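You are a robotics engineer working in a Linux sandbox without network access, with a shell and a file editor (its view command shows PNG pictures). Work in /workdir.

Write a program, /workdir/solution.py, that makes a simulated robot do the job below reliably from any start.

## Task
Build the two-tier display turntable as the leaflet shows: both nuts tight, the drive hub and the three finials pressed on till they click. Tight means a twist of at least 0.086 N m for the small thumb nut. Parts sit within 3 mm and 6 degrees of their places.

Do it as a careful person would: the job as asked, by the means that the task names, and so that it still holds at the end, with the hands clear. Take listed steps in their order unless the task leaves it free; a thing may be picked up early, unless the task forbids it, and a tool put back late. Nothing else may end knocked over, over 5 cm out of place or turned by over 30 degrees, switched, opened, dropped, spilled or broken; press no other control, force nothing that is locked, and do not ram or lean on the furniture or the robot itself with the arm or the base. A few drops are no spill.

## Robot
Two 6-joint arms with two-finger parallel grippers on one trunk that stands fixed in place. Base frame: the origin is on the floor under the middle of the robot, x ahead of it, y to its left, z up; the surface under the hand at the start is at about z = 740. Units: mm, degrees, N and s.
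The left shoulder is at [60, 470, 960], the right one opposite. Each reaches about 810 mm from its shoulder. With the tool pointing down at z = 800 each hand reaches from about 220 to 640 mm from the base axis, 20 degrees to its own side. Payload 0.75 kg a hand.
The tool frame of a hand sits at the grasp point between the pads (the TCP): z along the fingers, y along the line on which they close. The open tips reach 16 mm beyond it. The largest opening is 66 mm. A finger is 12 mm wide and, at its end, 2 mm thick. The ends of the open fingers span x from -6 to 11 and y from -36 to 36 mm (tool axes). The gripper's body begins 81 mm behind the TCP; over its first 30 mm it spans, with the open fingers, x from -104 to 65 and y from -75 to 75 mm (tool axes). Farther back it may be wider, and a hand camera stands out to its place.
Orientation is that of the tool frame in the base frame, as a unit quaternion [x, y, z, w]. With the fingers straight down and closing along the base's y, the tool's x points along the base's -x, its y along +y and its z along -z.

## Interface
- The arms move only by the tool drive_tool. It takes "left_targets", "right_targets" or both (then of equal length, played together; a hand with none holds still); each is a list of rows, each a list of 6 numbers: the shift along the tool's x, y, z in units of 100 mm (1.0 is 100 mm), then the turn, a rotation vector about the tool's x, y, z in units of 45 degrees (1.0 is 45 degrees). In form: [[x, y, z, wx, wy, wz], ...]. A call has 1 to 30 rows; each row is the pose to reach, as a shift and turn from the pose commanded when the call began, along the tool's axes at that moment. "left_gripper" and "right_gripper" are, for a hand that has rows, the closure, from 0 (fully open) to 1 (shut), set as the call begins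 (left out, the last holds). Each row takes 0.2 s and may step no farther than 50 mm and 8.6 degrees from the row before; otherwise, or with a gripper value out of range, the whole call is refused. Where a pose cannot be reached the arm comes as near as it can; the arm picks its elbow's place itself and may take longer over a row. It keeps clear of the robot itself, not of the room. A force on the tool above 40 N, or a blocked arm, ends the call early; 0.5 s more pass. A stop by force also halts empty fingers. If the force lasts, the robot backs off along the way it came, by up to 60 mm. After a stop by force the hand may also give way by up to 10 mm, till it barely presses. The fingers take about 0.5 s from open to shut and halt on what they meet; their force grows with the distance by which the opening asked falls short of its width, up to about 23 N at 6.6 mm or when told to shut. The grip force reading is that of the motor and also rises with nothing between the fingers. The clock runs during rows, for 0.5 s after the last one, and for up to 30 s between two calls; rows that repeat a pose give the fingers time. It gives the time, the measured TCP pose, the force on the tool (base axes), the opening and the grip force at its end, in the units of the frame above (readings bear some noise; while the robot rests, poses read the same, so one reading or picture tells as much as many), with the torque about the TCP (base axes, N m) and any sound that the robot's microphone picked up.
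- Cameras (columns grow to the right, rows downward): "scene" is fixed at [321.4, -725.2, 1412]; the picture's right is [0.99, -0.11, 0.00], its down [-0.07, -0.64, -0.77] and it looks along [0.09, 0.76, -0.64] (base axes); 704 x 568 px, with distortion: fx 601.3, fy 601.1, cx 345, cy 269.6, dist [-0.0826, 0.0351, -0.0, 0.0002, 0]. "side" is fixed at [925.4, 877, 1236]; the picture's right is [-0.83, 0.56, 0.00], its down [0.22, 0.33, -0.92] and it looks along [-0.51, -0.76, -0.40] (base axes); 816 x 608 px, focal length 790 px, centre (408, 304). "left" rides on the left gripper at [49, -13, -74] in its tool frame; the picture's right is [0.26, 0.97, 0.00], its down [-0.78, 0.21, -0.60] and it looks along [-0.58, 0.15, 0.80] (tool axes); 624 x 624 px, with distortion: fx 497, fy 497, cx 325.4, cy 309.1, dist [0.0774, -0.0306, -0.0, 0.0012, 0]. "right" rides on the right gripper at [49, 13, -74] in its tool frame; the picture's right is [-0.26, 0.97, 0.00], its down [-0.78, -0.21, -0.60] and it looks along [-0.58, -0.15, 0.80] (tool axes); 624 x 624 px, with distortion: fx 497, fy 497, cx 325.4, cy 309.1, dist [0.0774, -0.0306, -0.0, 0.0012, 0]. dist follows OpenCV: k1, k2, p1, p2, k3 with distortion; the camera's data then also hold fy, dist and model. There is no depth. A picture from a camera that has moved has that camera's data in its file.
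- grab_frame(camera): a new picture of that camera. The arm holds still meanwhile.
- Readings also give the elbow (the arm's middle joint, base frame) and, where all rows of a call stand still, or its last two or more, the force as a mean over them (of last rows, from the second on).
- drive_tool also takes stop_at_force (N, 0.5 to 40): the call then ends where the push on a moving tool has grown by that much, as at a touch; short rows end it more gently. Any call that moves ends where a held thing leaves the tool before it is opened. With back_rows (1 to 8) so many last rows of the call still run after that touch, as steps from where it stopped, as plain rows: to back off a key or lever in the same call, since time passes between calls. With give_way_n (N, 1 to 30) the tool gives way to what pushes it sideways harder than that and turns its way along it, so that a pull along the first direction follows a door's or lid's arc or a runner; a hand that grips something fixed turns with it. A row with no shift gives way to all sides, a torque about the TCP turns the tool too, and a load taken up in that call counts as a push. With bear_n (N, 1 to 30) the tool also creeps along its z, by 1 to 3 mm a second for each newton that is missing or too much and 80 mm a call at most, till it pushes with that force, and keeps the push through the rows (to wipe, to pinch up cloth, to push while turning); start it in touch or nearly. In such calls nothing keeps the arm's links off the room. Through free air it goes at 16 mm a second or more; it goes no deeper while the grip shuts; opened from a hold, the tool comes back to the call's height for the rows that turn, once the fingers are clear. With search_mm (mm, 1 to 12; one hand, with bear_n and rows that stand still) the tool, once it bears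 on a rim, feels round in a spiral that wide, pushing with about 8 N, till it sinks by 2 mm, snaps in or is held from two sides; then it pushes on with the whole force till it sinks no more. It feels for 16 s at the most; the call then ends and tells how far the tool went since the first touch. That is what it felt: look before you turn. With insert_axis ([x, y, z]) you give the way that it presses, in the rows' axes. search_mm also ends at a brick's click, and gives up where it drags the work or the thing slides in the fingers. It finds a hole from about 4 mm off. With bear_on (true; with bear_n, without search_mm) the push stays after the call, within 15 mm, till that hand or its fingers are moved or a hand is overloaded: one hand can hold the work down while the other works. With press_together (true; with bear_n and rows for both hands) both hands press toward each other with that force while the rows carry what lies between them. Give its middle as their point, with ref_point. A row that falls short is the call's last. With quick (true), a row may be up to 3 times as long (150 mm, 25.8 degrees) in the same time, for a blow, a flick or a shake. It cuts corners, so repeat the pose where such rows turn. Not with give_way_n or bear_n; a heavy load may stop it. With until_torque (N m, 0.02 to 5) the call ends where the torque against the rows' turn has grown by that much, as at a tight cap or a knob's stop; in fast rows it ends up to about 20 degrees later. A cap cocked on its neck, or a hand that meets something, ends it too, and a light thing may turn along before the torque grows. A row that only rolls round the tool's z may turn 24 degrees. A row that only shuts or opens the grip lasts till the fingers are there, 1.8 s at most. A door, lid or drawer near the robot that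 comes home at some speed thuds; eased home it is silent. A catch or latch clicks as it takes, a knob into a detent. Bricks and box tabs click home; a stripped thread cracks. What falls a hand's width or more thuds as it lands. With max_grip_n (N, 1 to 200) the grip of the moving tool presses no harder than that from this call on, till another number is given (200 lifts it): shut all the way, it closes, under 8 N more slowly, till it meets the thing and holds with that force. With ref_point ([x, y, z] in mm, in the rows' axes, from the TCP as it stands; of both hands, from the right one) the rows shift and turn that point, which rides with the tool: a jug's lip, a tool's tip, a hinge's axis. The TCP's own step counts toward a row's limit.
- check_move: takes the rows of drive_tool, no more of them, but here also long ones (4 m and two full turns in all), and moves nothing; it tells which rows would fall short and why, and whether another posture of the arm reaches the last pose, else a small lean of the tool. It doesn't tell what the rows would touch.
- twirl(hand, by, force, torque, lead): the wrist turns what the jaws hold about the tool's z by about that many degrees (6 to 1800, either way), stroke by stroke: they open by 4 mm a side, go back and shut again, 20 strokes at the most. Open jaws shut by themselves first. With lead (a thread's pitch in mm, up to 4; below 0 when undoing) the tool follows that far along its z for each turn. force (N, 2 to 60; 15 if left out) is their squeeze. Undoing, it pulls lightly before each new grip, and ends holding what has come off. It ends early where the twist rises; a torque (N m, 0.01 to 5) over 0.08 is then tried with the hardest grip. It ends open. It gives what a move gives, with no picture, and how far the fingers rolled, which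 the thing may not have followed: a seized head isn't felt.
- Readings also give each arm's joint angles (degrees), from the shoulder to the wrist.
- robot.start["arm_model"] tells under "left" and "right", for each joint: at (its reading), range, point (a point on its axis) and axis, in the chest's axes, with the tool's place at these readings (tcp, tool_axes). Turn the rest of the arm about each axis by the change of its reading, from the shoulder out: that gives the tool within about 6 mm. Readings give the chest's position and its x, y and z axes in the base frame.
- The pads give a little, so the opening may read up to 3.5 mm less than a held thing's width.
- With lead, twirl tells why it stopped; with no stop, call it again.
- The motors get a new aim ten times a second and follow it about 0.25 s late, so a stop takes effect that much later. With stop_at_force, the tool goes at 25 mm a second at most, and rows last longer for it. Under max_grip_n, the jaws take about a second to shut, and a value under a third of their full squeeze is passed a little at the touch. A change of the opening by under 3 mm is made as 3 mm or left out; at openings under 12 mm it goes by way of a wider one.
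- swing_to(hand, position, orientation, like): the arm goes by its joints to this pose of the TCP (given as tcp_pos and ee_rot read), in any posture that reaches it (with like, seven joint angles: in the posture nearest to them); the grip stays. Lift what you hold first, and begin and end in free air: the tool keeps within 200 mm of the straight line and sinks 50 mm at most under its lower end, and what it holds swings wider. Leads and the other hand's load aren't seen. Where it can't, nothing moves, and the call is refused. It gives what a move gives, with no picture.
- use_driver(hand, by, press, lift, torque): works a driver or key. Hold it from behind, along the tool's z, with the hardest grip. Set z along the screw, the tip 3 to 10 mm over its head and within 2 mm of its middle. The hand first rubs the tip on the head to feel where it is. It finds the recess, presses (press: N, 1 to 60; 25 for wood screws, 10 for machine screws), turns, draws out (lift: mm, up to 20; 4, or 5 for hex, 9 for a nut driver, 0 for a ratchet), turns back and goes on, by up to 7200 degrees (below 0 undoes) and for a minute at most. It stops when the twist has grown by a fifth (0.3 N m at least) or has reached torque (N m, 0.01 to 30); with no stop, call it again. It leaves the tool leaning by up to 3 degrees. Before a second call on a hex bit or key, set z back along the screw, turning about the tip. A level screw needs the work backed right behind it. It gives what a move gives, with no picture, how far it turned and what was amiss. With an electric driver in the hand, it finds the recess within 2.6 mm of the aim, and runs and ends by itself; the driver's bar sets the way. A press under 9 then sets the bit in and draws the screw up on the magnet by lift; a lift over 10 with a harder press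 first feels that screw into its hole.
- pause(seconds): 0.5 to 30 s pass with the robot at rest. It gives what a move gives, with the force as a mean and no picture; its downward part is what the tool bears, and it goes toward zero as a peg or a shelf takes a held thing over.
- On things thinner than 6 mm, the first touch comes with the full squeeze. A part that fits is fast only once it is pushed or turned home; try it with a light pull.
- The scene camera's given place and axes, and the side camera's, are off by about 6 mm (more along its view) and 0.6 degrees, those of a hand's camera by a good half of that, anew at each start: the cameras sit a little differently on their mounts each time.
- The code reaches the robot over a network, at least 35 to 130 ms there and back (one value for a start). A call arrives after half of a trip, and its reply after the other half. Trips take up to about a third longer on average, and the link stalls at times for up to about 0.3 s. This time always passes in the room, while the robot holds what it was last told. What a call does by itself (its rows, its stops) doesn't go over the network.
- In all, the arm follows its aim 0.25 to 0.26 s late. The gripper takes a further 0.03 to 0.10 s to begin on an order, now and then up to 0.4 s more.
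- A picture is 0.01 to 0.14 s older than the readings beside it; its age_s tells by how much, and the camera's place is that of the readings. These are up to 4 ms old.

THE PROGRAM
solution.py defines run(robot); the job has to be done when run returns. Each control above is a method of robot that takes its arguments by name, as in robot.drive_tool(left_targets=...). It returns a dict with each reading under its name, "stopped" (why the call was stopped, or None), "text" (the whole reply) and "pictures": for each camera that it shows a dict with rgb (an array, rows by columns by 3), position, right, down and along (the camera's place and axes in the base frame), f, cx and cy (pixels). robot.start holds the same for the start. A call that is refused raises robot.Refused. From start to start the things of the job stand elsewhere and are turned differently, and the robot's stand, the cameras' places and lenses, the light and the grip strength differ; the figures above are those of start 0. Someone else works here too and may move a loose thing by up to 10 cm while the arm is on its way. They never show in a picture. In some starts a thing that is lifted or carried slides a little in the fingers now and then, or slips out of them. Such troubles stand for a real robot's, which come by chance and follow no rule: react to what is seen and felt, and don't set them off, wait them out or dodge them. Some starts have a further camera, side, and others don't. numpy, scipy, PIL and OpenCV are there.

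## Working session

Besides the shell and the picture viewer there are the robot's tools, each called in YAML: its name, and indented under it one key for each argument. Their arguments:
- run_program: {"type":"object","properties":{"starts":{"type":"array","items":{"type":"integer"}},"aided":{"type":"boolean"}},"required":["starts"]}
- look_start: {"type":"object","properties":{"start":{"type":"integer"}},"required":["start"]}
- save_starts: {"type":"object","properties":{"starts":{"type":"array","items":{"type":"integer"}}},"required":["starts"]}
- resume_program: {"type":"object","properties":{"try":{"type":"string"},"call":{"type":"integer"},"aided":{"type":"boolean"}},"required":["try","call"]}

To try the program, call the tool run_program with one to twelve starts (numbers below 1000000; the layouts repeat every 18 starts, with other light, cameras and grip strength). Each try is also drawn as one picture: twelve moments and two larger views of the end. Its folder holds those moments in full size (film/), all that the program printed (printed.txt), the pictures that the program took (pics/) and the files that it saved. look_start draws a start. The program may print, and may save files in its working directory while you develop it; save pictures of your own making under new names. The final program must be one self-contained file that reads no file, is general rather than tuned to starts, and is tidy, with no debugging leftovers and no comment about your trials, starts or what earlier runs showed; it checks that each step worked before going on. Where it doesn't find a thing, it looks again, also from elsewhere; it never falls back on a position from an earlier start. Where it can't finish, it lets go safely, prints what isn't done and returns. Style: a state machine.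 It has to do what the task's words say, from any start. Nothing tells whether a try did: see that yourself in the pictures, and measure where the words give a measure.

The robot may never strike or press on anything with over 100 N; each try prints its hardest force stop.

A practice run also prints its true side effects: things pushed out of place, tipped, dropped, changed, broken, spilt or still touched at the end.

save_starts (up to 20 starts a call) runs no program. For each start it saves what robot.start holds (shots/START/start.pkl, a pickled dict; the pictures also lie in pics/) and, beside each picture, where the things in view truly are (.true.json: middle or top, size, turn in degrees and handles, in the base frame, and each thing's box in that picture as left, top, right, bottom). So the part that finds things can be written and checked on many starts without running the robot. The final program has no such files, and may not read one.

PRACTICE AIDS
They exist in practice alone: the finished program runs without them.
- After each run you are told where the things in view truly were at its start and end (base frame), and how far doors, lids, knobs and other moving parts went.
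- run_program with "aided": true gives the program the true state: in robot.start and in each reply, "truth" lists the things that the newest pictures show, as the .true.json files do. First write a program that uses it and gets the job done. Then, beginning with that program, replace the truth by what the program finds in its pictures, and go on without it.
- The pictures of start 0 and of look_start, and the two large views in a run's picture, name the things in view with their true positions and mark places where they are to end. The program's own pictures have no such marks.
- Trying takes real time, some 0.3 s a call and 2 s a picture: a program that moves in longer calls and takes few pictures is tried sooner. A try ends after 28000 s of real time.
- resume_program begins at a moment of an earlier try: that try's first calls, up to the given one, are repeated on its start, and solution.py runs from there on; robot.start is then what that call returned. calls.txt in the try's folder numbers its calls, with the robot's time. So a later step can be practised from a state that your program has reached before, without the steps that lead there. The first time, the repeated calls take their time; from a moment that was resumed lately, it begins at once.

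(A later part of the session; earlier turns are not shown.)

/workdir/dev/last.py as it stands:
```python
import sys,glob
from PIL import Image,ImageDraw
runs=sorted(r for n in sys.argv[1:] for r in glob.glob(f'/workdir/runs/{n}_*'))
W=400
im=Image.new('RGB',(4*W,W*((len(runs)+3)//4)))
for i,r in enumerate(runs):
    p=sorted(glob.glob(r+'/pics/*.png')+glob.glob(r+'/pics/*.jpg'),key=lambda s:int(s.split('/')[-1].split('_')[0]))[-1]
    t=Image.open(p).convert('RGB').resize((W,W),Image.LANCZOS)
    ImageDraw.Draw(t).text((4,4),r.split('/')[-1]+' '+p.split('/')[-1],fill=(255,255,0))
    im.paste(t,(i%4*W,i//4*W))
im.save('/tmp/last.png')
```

View /tmp/last.png

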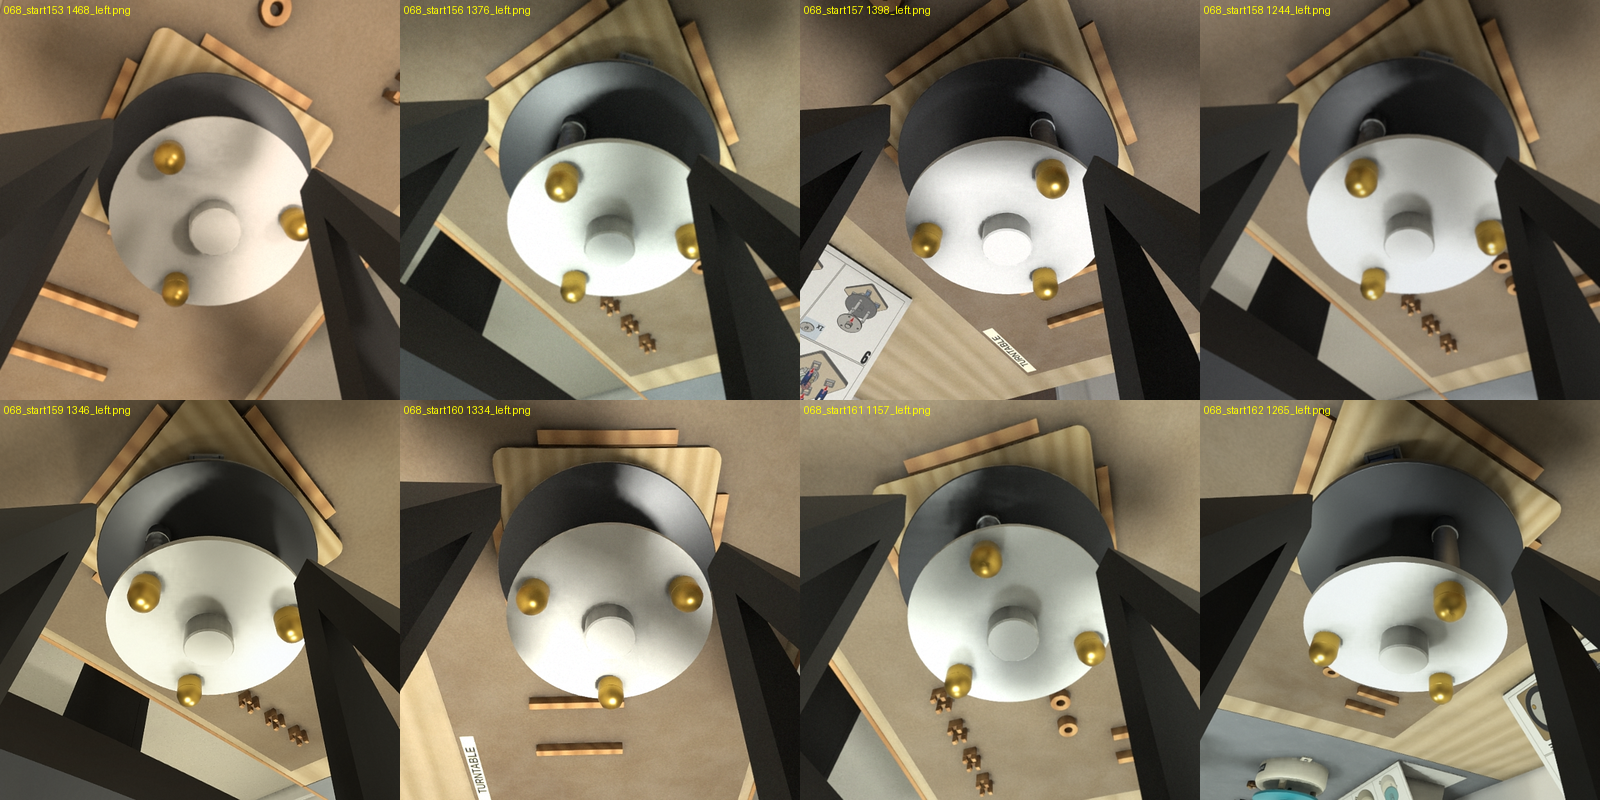

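run_program:
  starts: [163,164,165,166,167,168,169,170]

```text
start 163: the program ran to its end; ended at 1616 s after 1162 calls; force stops 0; side effects: none; picture: runs/069_start163/film.png
truly, at the start (base frame, mm): green gear motor middle [310.0, 14.0, 767.0], turned 179.0 degrees; roller bracket middle [357.0, 77.0, 766.0], turned 162.0 degrees; orange roller middle [365.0, -65.0, 762.0], turned 6.0 degrees; roller bracket middle [295.0, 329.0, 766.0], turned -164.0 degrees; orange roller middle [365.0, -123.0, 762.0], turned 6.0 degrees; roller bracket middle [296.0, 425.0, 766.0], turned -82.0 degrees; orange roller middle [365.0, -181.0, 762.0], turned 6.0 degrees; roller bracket middle [344.0, 252.0, 766.0], turned -143.0 degrees; orange roller middle [365.0, -239.0, 762.0], turned 6.0 degrees; black platter middle [517.0, 432.0, 767.0], turned -13.0 degrees; pillar middle [505.0, -60.0, 788.0], turned -90.0 degrees; pillar middle [505.0, -110.0, 788.0], turned -90.0 degrees; pillar middle [505.0, -160.0, 788.0], turned -90.0 degrees; white upper tier middle [595.0, -220.0, 771.0], turned -90.0 degrees; small thumb nut middle [436.0, -326.0, 755.0], turned -45.0 degrees; small thumb nut middle [543.0, -317.0, 755.0], turned -23.0 degrees
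truly, at the end (base frame, mm): green gear motor middle [489.0, 65.0, 779.0], turned -90.0 degrees; roller bracket middle [538.0, 42.0, 778.0], turned 135.0 degrees; orange roller middle [443.0, 138.0, 791.0], turned -135.0 degrees; roller bracket middle [442.0, 139.0, 778.0], turned 135.0 degrees; orange roller middle [538.0, 41.0, 791.0], turned -135.0 degrees; roller bracket middle [441.0, 42.0, 778.0], turned -136.0 degrees; orange roller middle [538.0, 138.0, 791.0], turned -45.0 degrees; roller bracket middle [538.0, 138.0, 778.0], turned -135.0 degrees; orange roller middle [442.0, 43.0, 791.0], turned 134.0 degrees; black platter middle [490.0, 90.0, 813.0], turned -119.0 degrees; pillar middle [490.0, 142.0, 848.0], turned -70.0 degrees; pillar middle [446.0, 63.0, 848.0], turned -73.0 degrees; pillar middle [536.0, 65.0, 848.0], turned -166.0 degrees; white upper tier middle [491.0, 90.0, 883.0], turned 0.0 degrees; small thumb nut middle [518.0, 76.0, 787.0], turned 150.0 degrees; small thumb nut middle [461.0, 76.0, 787.0], turned -89.0 degrees
Measured from the base, the pillars stand up to 2.5 mm from their places.
Measured from the base, the pillars stand up to 1.8 mm from their places.
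Done: all parts are in place, both nuts withstood 0.092 N m, and 4 parts clicked.

start 164: the program ran to its end; ended at 1559 s after 1252 calls; force stops 0; side effects: none; picture: runs/069_start164/film.png
truly, at the start (base frame, mm): green gear motor middle [540.0, -36.0, 767.0], turned -90.0 degrees; roller bracket middle [242.0, 32.0, 766.0], turned 30.0 degrees; orange roller middle [315.0, -15.0, 762.0], turned 174.0 degrees; roller bracket middle [340.0, 509.0, 766.0], turned -2.0 degrees; orange roller middle [315.0, -73.0, 762.0], turned 174.0 degrees; roller bracket middle [271.0, 388.0, 766.0], turned -174.0 degrees; orange roller middle [315.0, -131.0, 762.0], turned 174.0 degrees; roller bracket middle [307.0, 288.0, 766.0], turned 88.0 degrees; orange roller middle [315.0, -189.0, 762.0], turned 174.0 degrees; black platter middle [534.0, 397.0, 771.0], turned 158.0 degrees; pillar middle [455.0, -10.0, 788.0], turned -90.0 degrees; pillar middle [455.0, -60.0, 788.0], turned -90.0 degrees; pillar middle [455.0, -110.0, 788.0], turned -90.0 degrees; white upper tier middle [545.0, -170.0, 771.0], turned -90.0 degrees; small thumb nut middle [376.0, 11.0, 755.0], turned 146.0 degrees; small thumb nut middle [391.0, -22.0, 755.0], turned 8.0 degrees
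truly, at the end (base frame, mm): green gear motor middle [441.0, 115.0, 779.0], turned -90.0 degrees; roller bracket middle [489.0, 188.0, 778.0], turned 45.0 degrees; orange roller middle [489.0, 188.0, 791.0], turned -45.0 degrees; roller bracket middle [392.0, 92.0, 778.0], turned -135.0 degrees; orange roller middle [489.0, 91.0, 791.0], turned -136.0 degrees; roller bracket middle [392.0, 188.0, 778.0], turned 135.0 degrees; orange roller middle [393.0, 188.0, 791.0], turned 45.0 degrees; roller bracket middle [489.0, 92.0, 778.0], turned 135.0 degrees; orange roller middle [393.0, 93.0, 791.0], turned -45.0 degrees; black platter middle [440.0, 140.0, 813.0], turned 120.0 degrees; pillar middle [440.0, 191.0, 848.0], turned -73.0 degrees; pillar middle [485.0, 114.0, 848.0], turned -83.0 degrees; pillar middle [395.0, 114.0, 848.0], turned -63.0 degrees; white upper tier middle [440.0, 140.0, 883.0], turned 0.0 degrees; small thumb nut middle [469.0, 126.0, 787.0], turned 130.0 degrees; small thumb nut middle [411.0, 126.0, 787.0], turned 0.0 degrees
Measured from the base, the pillars stand up to 0.5 mm from their places.
Done: all parts are in place, both nuts withstood 0.092 N m, and 4 parts clicked.

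start 165: the program ran to its end; ended at 1735 s after 1297 calls; force stops 0; side effects: none; picture: runs/069_start165/film.png
truly, at the start (base frame, mm): green gear motor middle [644.0, 144.0, 767.0], turned 69.0 degrees; roller bracket middle [316.0, 148.0, 766.0], turned -68.0 degrees; orange roller middle [365.0, -15.0, 762.0], turned -178.0 degrees; roller bracket middle [297.0, 478.0, 766.0], turned 58.0 degrees; orange roller middle [365.0, -73.0, 762.0], turned -178.0 degrees; roller bracket middle [410.0, 597.0, 749.0], turned 5.0 degrees; orange roller middle [365.0, -131.0, 762.0], turned -178.0 degrees; roller bracket middle [395.0, 306.0, 766.0], turned 173.0 degrees; orange roller middle [365.0, -189.0, 762.0], turned -178.0 degrees; black platter middle [564.0, 464.0, 768.0], turned 142.0 degrees; pillar middle [505.0, -10.0, 788.0], turned -90.0 degrees; pillar middle [505.0, -60.0, 788.0], turned -90.0 degrees; pillar middle [505.0, -110.0, 788.0], turned -90.0 degrees; white upper tier middle [595.0, -170.0, 771.0], turned -90.0 degrees; small thumb nut middle [463.0, -31.0, 755.0], turned -156.0 degrees; small thumb nut middle [360.0, 151.0, 755.0], turned 19.0 degrees
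truly, at the end (base frame, mm): green gear motor middle [490.0, 115.0, 779.0], turned -91.0 degrees; roller bracket middle [442.0, 189.0, 778.0], turned -45.0 degrees; orange roller middle [443.0, 188.0, 791.0], turned -141.0 degrees; roller bracket middle [441.0, 93.0, 778.0], turned 45.0 degrees; orange roller middle [539.0, 91.0, 791.0], turned -147.0 degrees; roller bracket middle [538.0, 92.0, 778.0], turned 135.0 degrees; orange roller middle [539.0, 188.0, 791.0], turned 138.0 degrees; roller bracket middle [539.0, 188.0, 778.0], turned -135.0 degrees; orange roller middle [442.0, 94.0, 791.0], turned 136.0 degrees; black platter middle [491.0, 140.0, 813.0], turned 119.0 degrees; pillar middle [492.0, 192.0, 848.0], turned -77.0 degrees; pillar middle [536.0, 113.0, 848.0], turned -90.0 degrees; pillar middle [446.0, 115.0, 848.0], turned -91.0 degrees; white upper tier middle [492.0, 140.0, 883.0], turned -1.0 degrees; small thumb nut middle [518.0, 126.0, 787.0], turned -147.0 degrees; small thumb nut middle [461.0, 126.0, 787.0], turned 28.0 degrees
Measured from the base, the pillars stand up to 1.9 mm from their places.
Done: all parts are in place, both nuts withstood 0.092 N m, and 4 parts clicked.

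start 166: the program ran to its end; ended at 1456 s after 1131 calls; force stops 0; side effects: none; picture: runs/069_start166/film.png
truly, at the start (base frame, mm): green gear motor middle [540.0, 64.0, 767.0], turned -90.0 degrees; roller bracket middle [584.0, 257.0, 766.0], turned -67.0 degrees; orange roller middle [315.0, 85.0, 762.0], turned 177.0 degrees; roller bracket middle [410.0, 432.0, 766.0], turned -56.0 degrees; orange roller middle [315.0, 27.0, 762.0], turned 177.0 degrees; roller bracket middle [277.0, 342.0, 766.0], turned 90.0 degrees; orange roller middle [315.0, -31.0, 762.0], turned 177.0 degrees; roller bracket middle [327.0, 648.0, 766.0], turned -173.0 degrees; orange roller middle [315.0, -89.0, 762.0], turned 177.0 degrees; black platter middle [471.0, 609.0, 766.0], turned 10.0 degrees; pillar middle [455.0, 90.0, 788.0], turned -90.0 degrees; pillar middle [455.0, 40.0, 788.0], turned -90.0 degrees; pillar middle [455.0, -10.0, 788.0], turned -90.0 degrees; white upper tier middle [545.0, -70.0, 771.0], turned -90.0 degrees; small thumb nut middle [408.0, 88.0, 755.0], turned -23.0 degrees; small thumb nut middle [356.0, -70.0, 755.0], turned 6.0 degrees
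truly, at the end (base frame, mm): green gear motor middle [440.0, 215.0, 779.0], turned -90.0 degrees; roller bracket middle [489.0, 288.0, 778.0], turned -135.0 degrees; orange roller middle [489.0, 288.0, 791.0], turned -46.0 degrees; roller bracket middle [488.0, 192.0, 778.0], turned -45.0 degrees; orange roller middle [393.0, 288.0, 791.0], turned -140.0 degrees; roller bracket middle [392.0, 289.0, 778.0], turned 135.0 degrees; orange roller middle [391.0, 192.0, 791.0], turned -44.0 degrees; roller bracket middle [392.0, 193.0, 778.0], turned 45.0 degrees; orange roller middle [488.0, 191.0, 791.0], turned -138.0 degrees; black platter middle [441.0, 240.0, 813.0], turned 0.0 degrees; pillar middle [396.0, 215.0, 848.0], turned -90.0 degrees; pillar middle [442.0, 292.0, 848.0], turned -75.0 degrees; pillar middle [486.0, 214.0, 848.0], turned -63.0 degrees; white upper tier middle [442.0, 240.0, 883.0], turned 0.0 degrees; small thumb nut middle [468.0, 226.0, 787.0], turned -43.0 degrees; small thumb nut middle [411.0, 226.0, 787.0], turned 121.0 degrees
Measured from the base, the pillars stand up to 1.9 mm from their places.
Done: all parts are in place, both nuts withstood 0.092 N m, and 4 parts clicked.

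start 167: the program ran to its end; ended at 1690 s after 1274 calls; force stops 0; side effects: none; picture: runs/069_start167/film.png
truly, at the start (base frame, mm): green gear motor middle [658.0, 217.0, 767.0], turned -109.0 degrees; roller bracket middle [362.0, 123.0, 766.0], turned -180.0 degrees; orange roller middle [365.0, 35.0, 762.0], turned -176.0 degrees; roller bracket middle [361.0, 581.0, 766.0], turned 108.0 degrees; orange roller middle [365.0, -23.0, 762.0], turned -176.0 degrees; roller bracket middle [442.0, 311.0, 766.0], turned -23.0 degrees; orange roller middle [365.0, -81.0, 762.0], turned -176.0 degrees; roller bracket middle [326.0, 432.0, 766.0], turned 150.0 degrees; orange roller middle [365.0, -139.0, 762.0], turned -176.0 degrees; black platter middle [562.0, 517.0, 768.0], turned 34.0 degrees; pillar middle [505.0, 40.0, 788.0], turned -90.0 degrees; pillar middle [505.0, -10.0, 788.0], turned -90.0 degrees; pillar middle [505.0, -60.0, 788.0], turned -90.0 degrees; white upper tier middle [595.0, -120.0, 771.0], turned -90.0 degrees; small thumb nut middle [343.0, 184.0, 755.0], turned 15.0 degrees; small thumb nut middle [358.0, -176.0, 755.0], turned 52.0 degrees
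truly, at the end (base frame, mm): green gear motor middle [490.0, 164.0, 779.0], turned -90.0 degrees; roller bracket middle [442.0, 142.0, 778.0], turned -135.0 degrees; orange roller middle [442.0, 142.0, 791.0], turned -45.0 degrees; roller bracket middle [442.0, 238.0, 778.0], turned 135.0 degrees; orange roller middle [538.0, 239.0, 791.0], turned -45.0 degrees; roller bracket middle [538.0, 238.0, 778.0], turned -135.0 degrees; orange roller middle [539.0, 141.0, 791.0], turned -135.0 degrees; roller bracket middle [538.0, 142.0, 778.0], turned -45.0 degrees; orange roller middle [442.0, 238.0, 791.0], turned 45.0 degrees; black platter middle [490.0, 190.0, 813.0], turned 0.0 degrees; pillar middle [536.0, 165.0, 848.0], turned -75.0 degrees; pillar middle [490.0, 242.0, 848.0], turned -74.0 degrees; pillar middle [445.0, 164.0, 848.0], turned 139.0 degrees; white upper tier middle [491.0, 191.0, 883.0], turned 1.0 degrees; small thumb nut middle [461.0, 176.0, 787.0], turned 12.0 degrees; small thumb nut middle [519.0, 176.0, 787.0], turned 62.0 degrees
Measured from the base, the pillars stand up to 1.5 mm from their places.
Done: all parts are in place, both nuts withstood 0.092 N m, and 4 parts clicked.

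start 168: the program ran to its end; ended at 1688 s after 1287 calls; force stops 0; side effects: none; picture: runs/069_start168/film.png
truly, at the start (base frame, mm): green gear motor middle [590.0, -36.0, 767.0], turned -90.0 degrees; roller bracket middle [420.0, 281.0, 766.0], turned 178.0 degrees; orange roller middle [365.0, -15.0, 762.0], turned 133.0 degrees; roller bracket middle [321.0, 337.0, 766.0], turned 74.0 degrees; orange roller middle [365.0, -73.0, 762.0], turned 133.0 degrees; roller bracket middle [336.0, 260.0, 766.0], turned -61.0 degrees; orange roller middle [365.0, -131.0, 762.0], turned 133.0 degrees; roller bracket middle [308.0, 476.0, 766.0], turned 116.0 degrees; orange roller middle [365.0, -189.0, 762.0], turned 133.0 degrees; black platter middle [503.0, 403.0, 771.0], turned 95.0 degrees; pillar middle [505.0, -10.0, 788.0], turned -90.0 degrees; pillar middle [505.0, -60.0, 788.0], turned -90.0 degrees; pillar middle [505.0, -110.0, 788.0], turned -90.0 degrees; white upper tier middle [595.0, -170.0, 771.0], turned -90.0 degrees; small thumb nut middle [466.0, -117.0, 755.0], turned -65.0 degrees; small thumb nut middle [285.0, -49.0, 755.0], turned 65.0 degrees
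truly, at the end (base frame, mm): green gear motor middle [490.0, 115.0, 779.0], turned -90.0 degrees; roller bracket middle [538.0, 92.0, 778.0], turned 135.0 degrees; orange roller middle [538.0, 188.0, 791.0], turned 133.0 degrees; roller bracket middle [538.0, 188.0, 778.0], turned 45.0 degrees; orange roller middle [442.0, 188.0, 791.0], turned -135.0 degrees; roller bracket middle [442.0, 188.0, 778.0], turned -45.0 degrees; orange roller middle [539.0, 92.0, 791.0], turned -135.0 degrees; roller bracket middle [441.0, 92.0, 778.0], turned 45.0 degrees; orange roller middle [442.0, 93.0, 791.0], turned 135.0 degrees; black platter middle [491.0, 140.0, 813.0], turned 119.0 degrees; pillar middle [491.0, 192.0, 848.0], turned -73.0 degrees; pillar middle [535.0, 114.0, 848.0], turned -90.0 degrees; pillar middle [445.0, 114.0, 848.0], turned -131.0 degrees; white upper tier middle [490.0, 140.0, 883.0], turned 0.0 degrees; small thumb nut middle [461.0, 126.0, 787.0], turned -34.0 degrees; small thumb nut middle [519.0, 126.0, 787.0], turned 52.0 degrees
carry was cut short: stopped in row 5 (left hand): the held thing left the tool; the commanded pose is now the measured one
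Measured from the base, the pillars stand up to 2.6 mm from their places.
Measured from the base, the pillars stand up to 2.6 mm from their places.
Measured from the base, the pillars stand up to 1.9 mm from their places.
Done: all parts are in place, both nuts withstood 0.092 N m, and 4 parts clicked.

start 169: the program ran to its end; ended at 1482 s after 1195 calls; force stops 0; side effects: none; picture: runs/069_start169/film.png
truly, at the start (base frame, mm): green gear motor middle [639.0, 219.0, 767.0], turned -77.0 degrees; roller bracket middle [313.0, 508.0, 766.0], turned -49.0 degrees; orange roller middle [365.0, 35.0, 762.0], turned -173.0 degrees; roller bracket middle [455.0, 351.0, 766.0], turned 131.0 degrees; orange roller middle [365.0, -23.0, 762.0], turned -173.0 degrees; roller bracket middle [296.0, 290.0, 766.0], turned 72.0 degrees; orange roller middle [365.0, -81.0, 762.0], turned -173.0 degrees; roller bracket middle [578.0, 333.0, 766.0], turned -92.0 degrees; orange roller middle [365.0, -139.0, 762.0], turned -173.0 degrees; black platter middle [551.0, 515.0, 768.0], turned -157.0 degrees; pillar middle [505.0, 40.0, 788.0], turned -90.0 degrees; pillar middle [505.0, -10.0, 788.0], turned -90.0 degrees; pillar middle [505.0, -60.0, 788.0], turned -90.0 degrees; white upper tier middle [595.0, -120.0, 771.0], turned -90.0 degrees; small thumb nut middle [310.0, 15.0, 755.0], turned -73.0 degrees; small thumb nut middle [434.0, 39.0, 755.0], turned 31.0 degrees
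truly, at the end (base frame, mm): green gear motor middle [490.0, 164.0, 779.0], turned -90.0 degrees; roller bracket middle [442.0, 141.0, 778.0], turned -135.0 degrees; orange roller middle [442.0, 141.0, 791.0], turned 134.0 degrees; roller bracket middle [442.0, 238.0, 778.0], turned 135.0 degrees; orange roller middle [539.0, 237.0, 791.0], turned -45.0 degrees; roller bracket middle [538.0, 142.0, 778.0], turned 135.0 degrees; orange roller middle [443.0, 238.0, 791.0], turned -135.0 degrees; roller bracket middle [538.0, 237.0, 778.0], turned -135.0 degrees; orange roller middle [539.0, 141.0, 791.0], turned 52.0 degrees; black platter middle [490.0, 189.0, 813.0], turned 119.0 degrees; pillar middle [445.0, 164.0, 848.0], turned -77.0 degrees; pillar middle [535.0, 162.0, 848.0], turned -64.0 degrees; pillar middle [491.0, 241.0, 848.0], turned -70.0 degrees; white upper tier middle [491.0, 188.0, 883.0], turned -1.0 degrees; small thumb nut middle [519.0, 176.0, 787.0], turned -21.0 degrees; small thumb nut middle [461.0, 176.0, 787.0], turned 13.0 degrees
Measured from the base, the pillars stand up to 1.6 mm from their places.
Done: all parts are in place, both nuts withstood 0.092 N m, and 4 parts clicked.

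start 170: the program ran to its end; ended at 1433 s after 1142 calls; force stops 0; side effects: none; picture: runs/069_start170/film.png
truly, at the start (base frame, mm): green gear motor middle [590.0, 114.0, 767.0], turned -90.0 degrees; roller bracket middle [619.0, 384.0, 766.0], turned 107.0 degrees; orange roller middle [365.0, 135.0, 762.0], turned -170.0 degrees; roller bracket middle [364.0, 335.0, 766.0], turned 81.0 degrees; orange roller middle [365.0, 77.0, 762.0], turned -170.0 degrees; roller bracket middle [372.0, 516.0, 766.0], turned -170.0 degrees; orange roller middle [365.0, 19.0, 762.0], turned -170.0 degrees; roller bracket middle [352.0, 573.0, 766.0], turned -54.0 degrees; orange roller middle [365.0, -39.0, 762.0], turned -170.0 degrees; black platter middle [499.0, 676.0, 765.0], turned 98.0 degrees; pillar middle [505.0, 140.0, 788.0], turned -90.0 degrees; pillar middle [505.0, 90.0, 788.0], turned -90.0 degrees; pillar middle [505.0, 40.0, 788.0], turned -90.0 degrees; white upper tier middle [595.0, -20.0, 771.0], turned -90.0 degrees; small thumb nut middle [297.0, 305.0, 755.0], turned -16.0 degrees; small thumb nut middle [366.0, 178.0, 755.0], turned -127.0 degrees
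truly, at the end (base frame, mm): green gear motor middle [489.0, 265.0, 779.0], turned -90.0 degrees; roller bracket middle [442.0, 338.0, 778.0], turned 135.0 degrees; orange roller middle [538.0, 242.0, 791.0], turned 47.0 degrees; roller bracket middle [442.0, 242.0, 778.0], turned 45.0 degrees; orange roller middle [539.0, 338.0, 791.0], turned 135.0 degrees; roller bracket middle [538.0, 338.0, 778.0], turned -135.0 degrees; orange roller middle [441.0, 242.0, 791.0], turned 134.0 degrees; roller bracket middle [538.0, 242.0, 778.0], turned -45.0 degrees; orange roller middle [442.0, 338.0, 791.0], turned -135.0 degrees; black platter middle [490.0, 291.0, 813.0], turned -1.0 degrees; pillar middle [490.0, 343.0, 848.0], turned -72.0 degrees; pillar middle [534.0, 264.0, 848.0], turned -75.0 degrees; pillar middle [444.0, 266.0, 848.0], turned -78.0 degrees; white upper tier middle [490.0, 291.0, 883.0], turned -1.0 degrees; small thumb nut middle [461.0, 276.0, 787.0], turned -47.0 degrees; small thumb nut middle [518.0, 276.0, 787.0], turned -119.0 degrees
Measured from the base, the pillars stand up to 1.6 mm from their places.
Done: all parts are in place, both nuts withstood 0.092 N m, and 4 parts clicked.
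```

```bash
cd /workdir && python dev/last.py 069; cmp solution.py bak/solution_068.py && cmp solution.py runs/069_start170/solution.py && echo same; grep -n "open(\|pickle\|truth\|# dev\|imwrite" solution.py; python - <<'E'
import glob,os
from PIL import Image,ImageDraw
for s in (157,168,153):
    d=glob.glob(f'/workdir/runs/06[89]_start{s}')[0]
    fs=sorted(glob.glob(d+'/pics/*_left.png'),key=lambda f:int(os.path.basename(f).split('_')[0]))[15:]
    z=110;n=17;W=Image.new('RGB',(n*z,((len(fs)+n-1)//n)*z))
    for i,f in enumerate(fs):
        im=Image.open(f).convert('RGB').resize((z,z));ImageDraw.Draw(im).text((2,2),os.path.basename(f).split('_')[0],fill=(0,255,0));W.paste(im,((i%n)*z,(i//n)*z))
    W.save(f'/tmp/all{s}.png');print(s,len(fs))
E
```

```text
same
157 151
168 121
153 115
```

View /tmp/last.png

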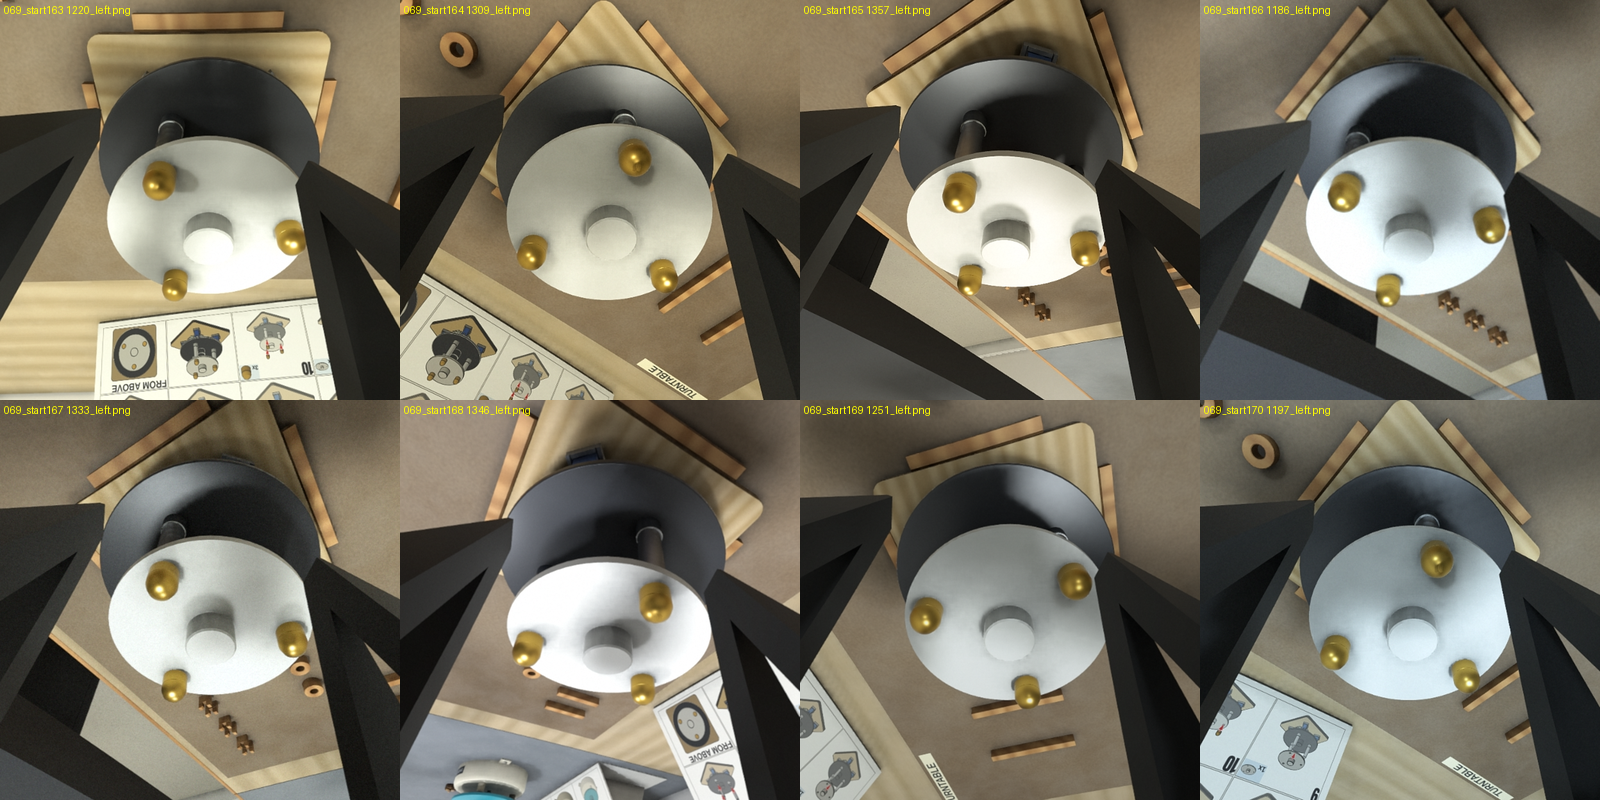

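View /tmp/all168.png

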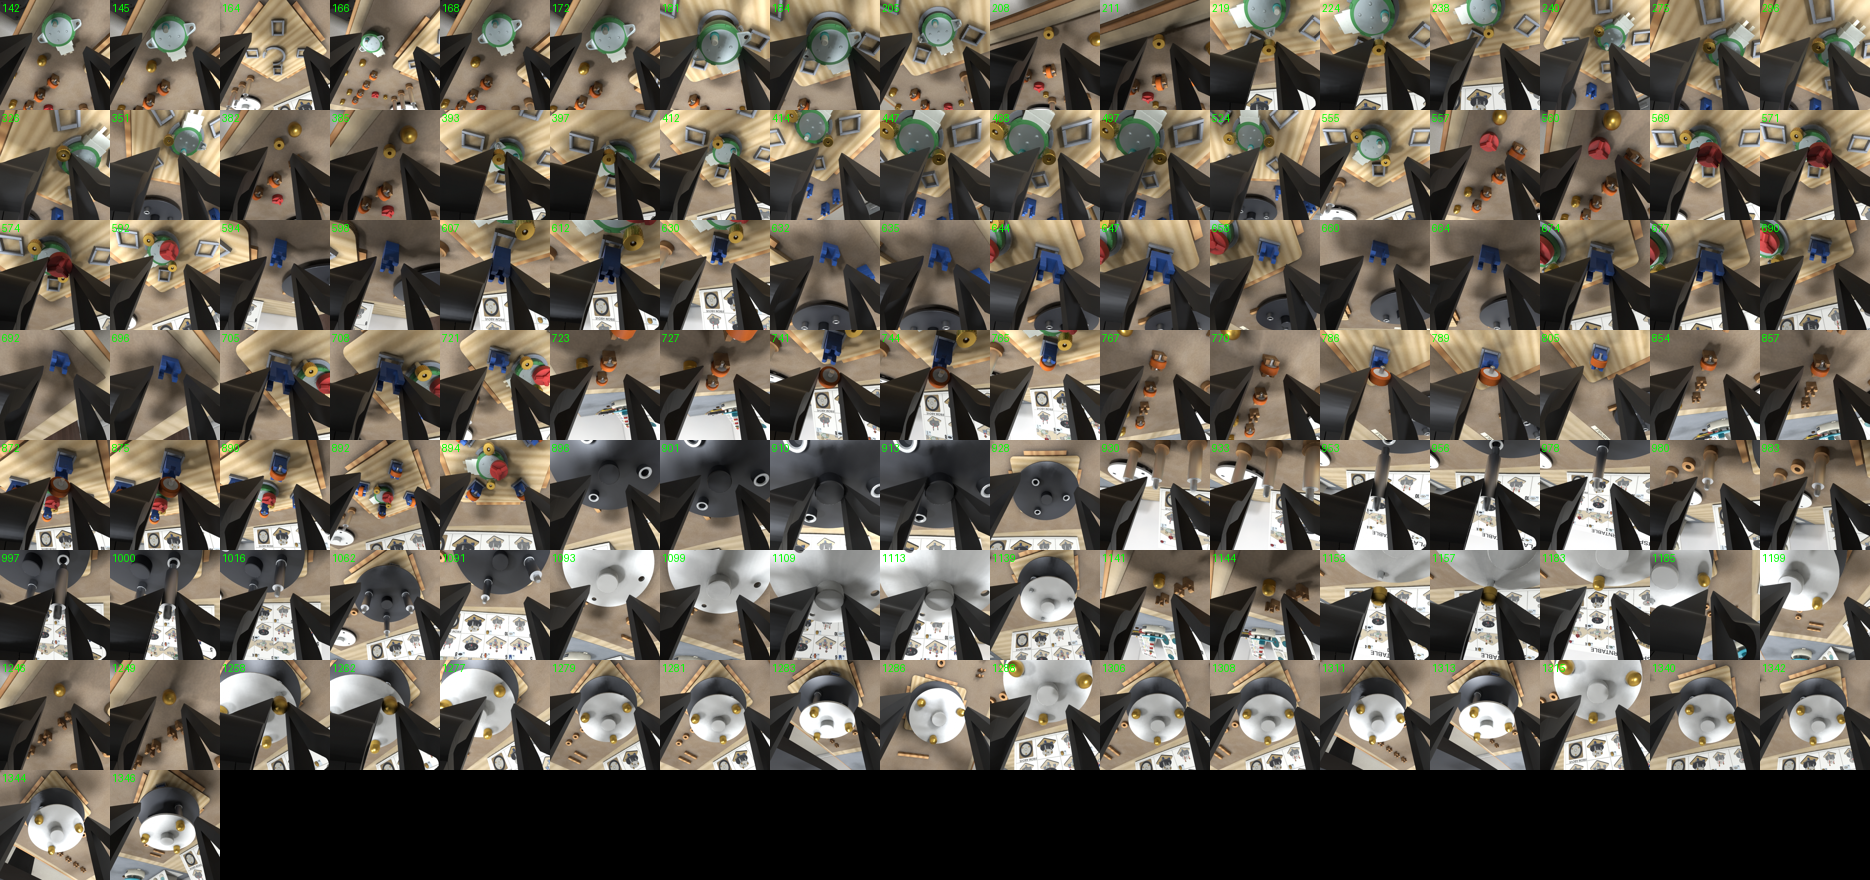

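View /tmp/all157.png

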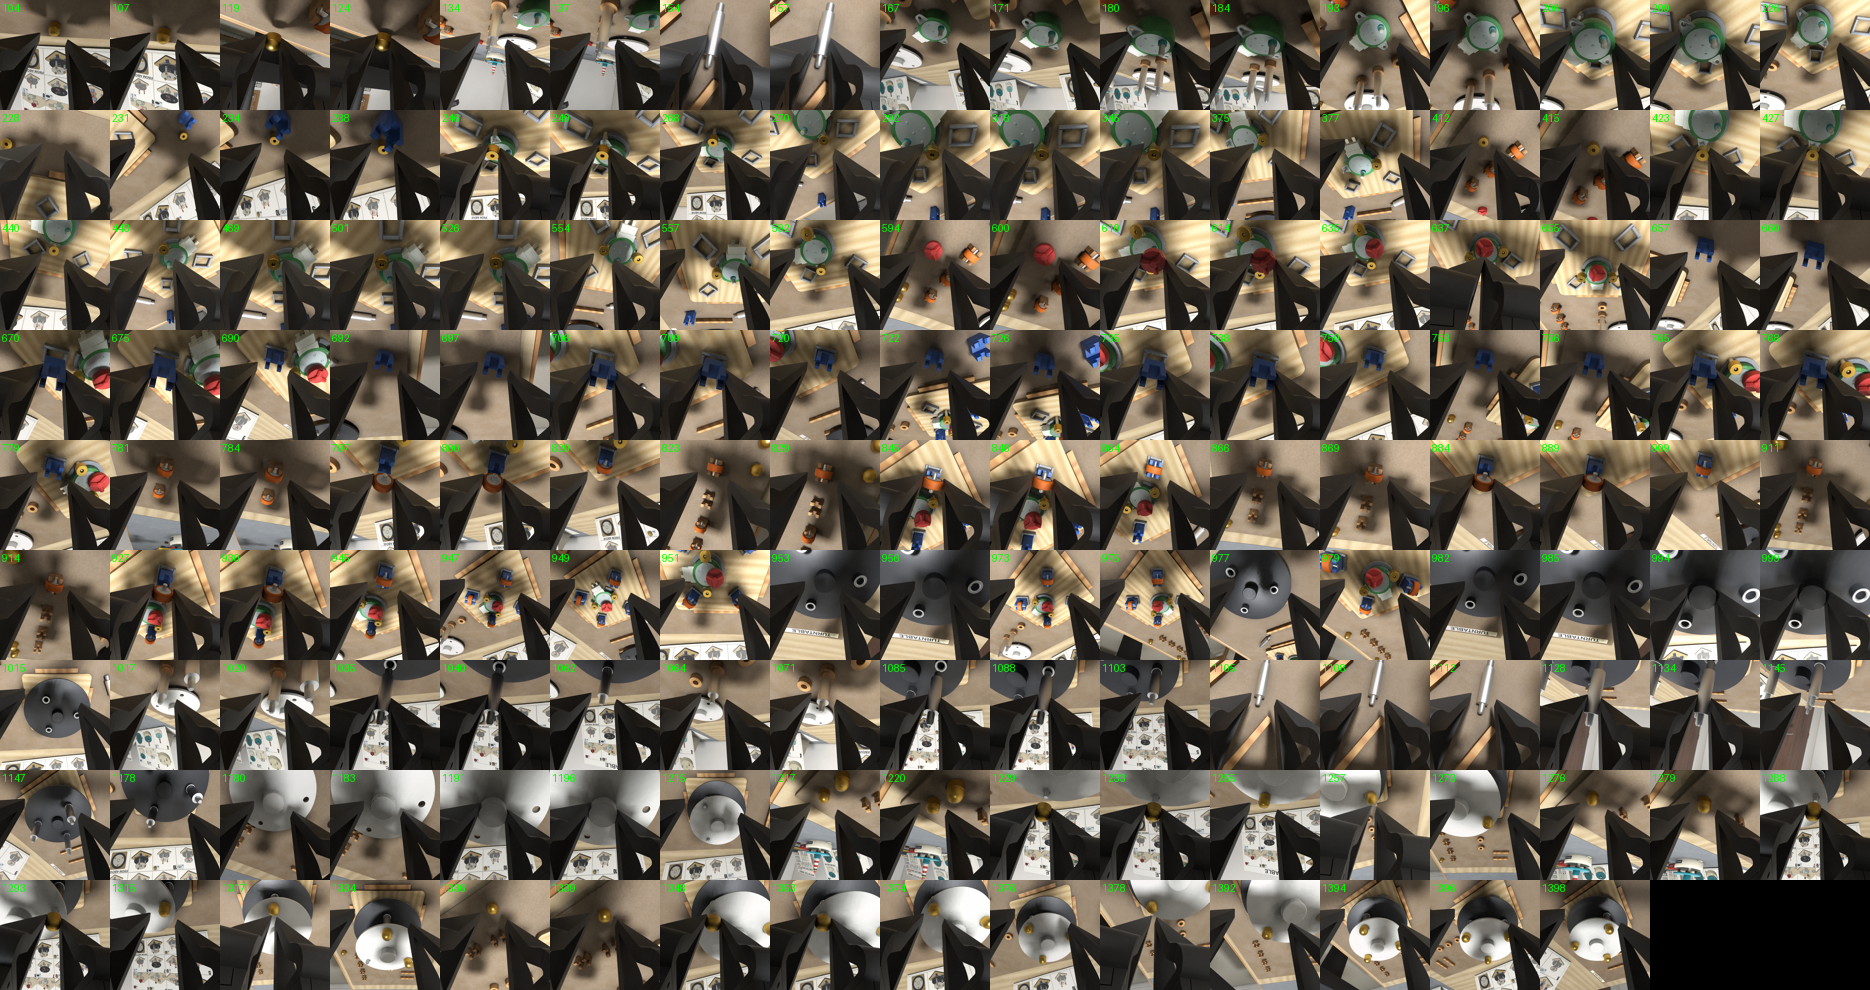

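View /tmp/all153.png

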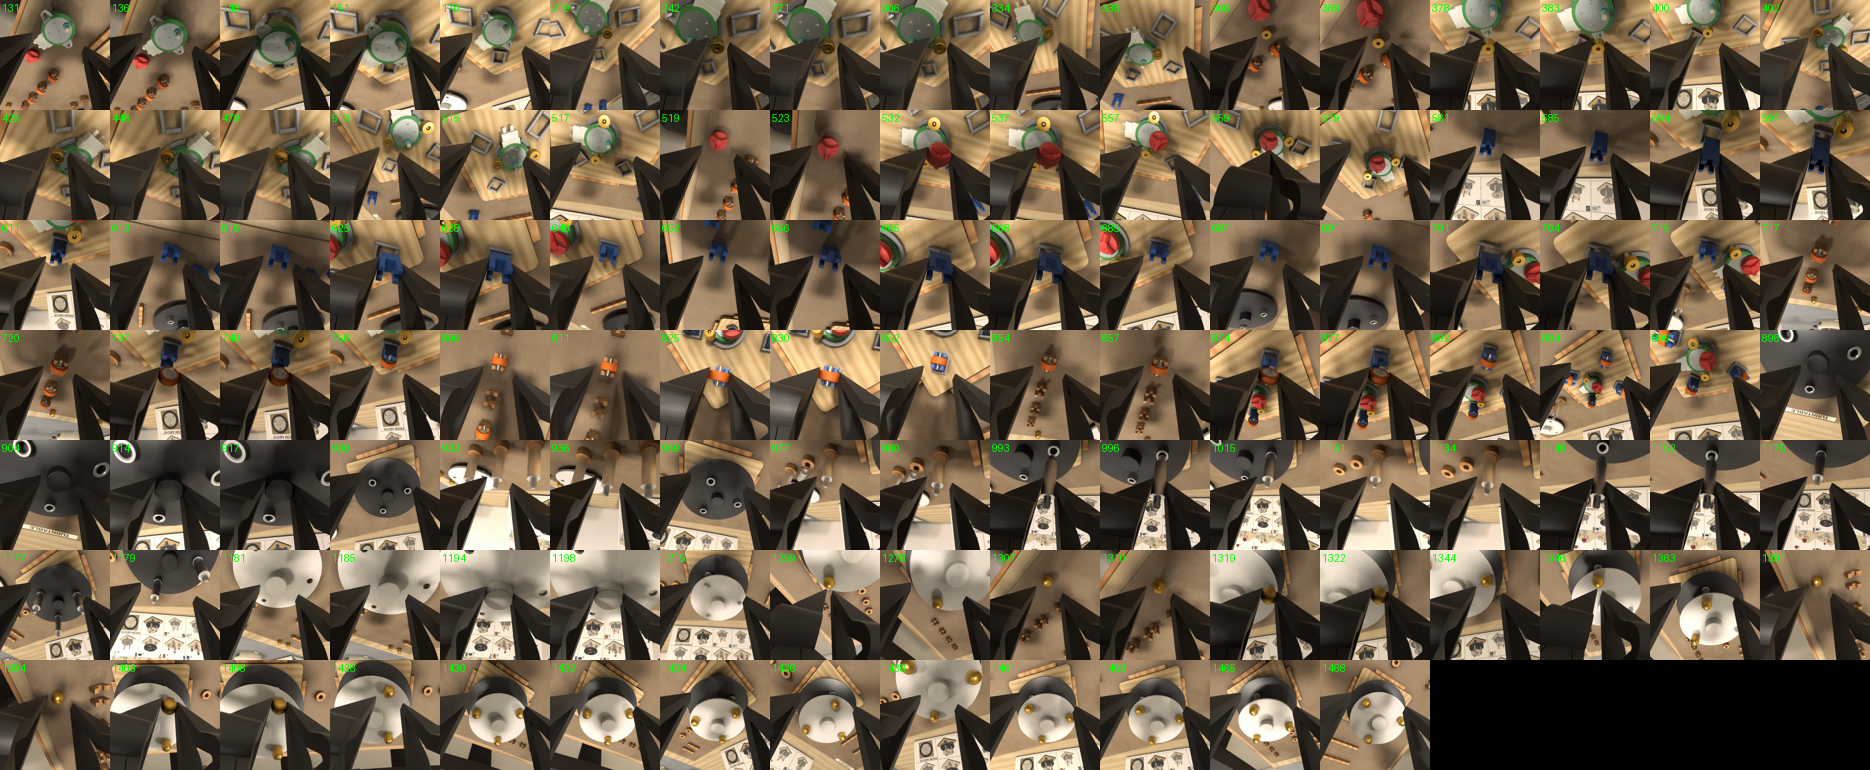

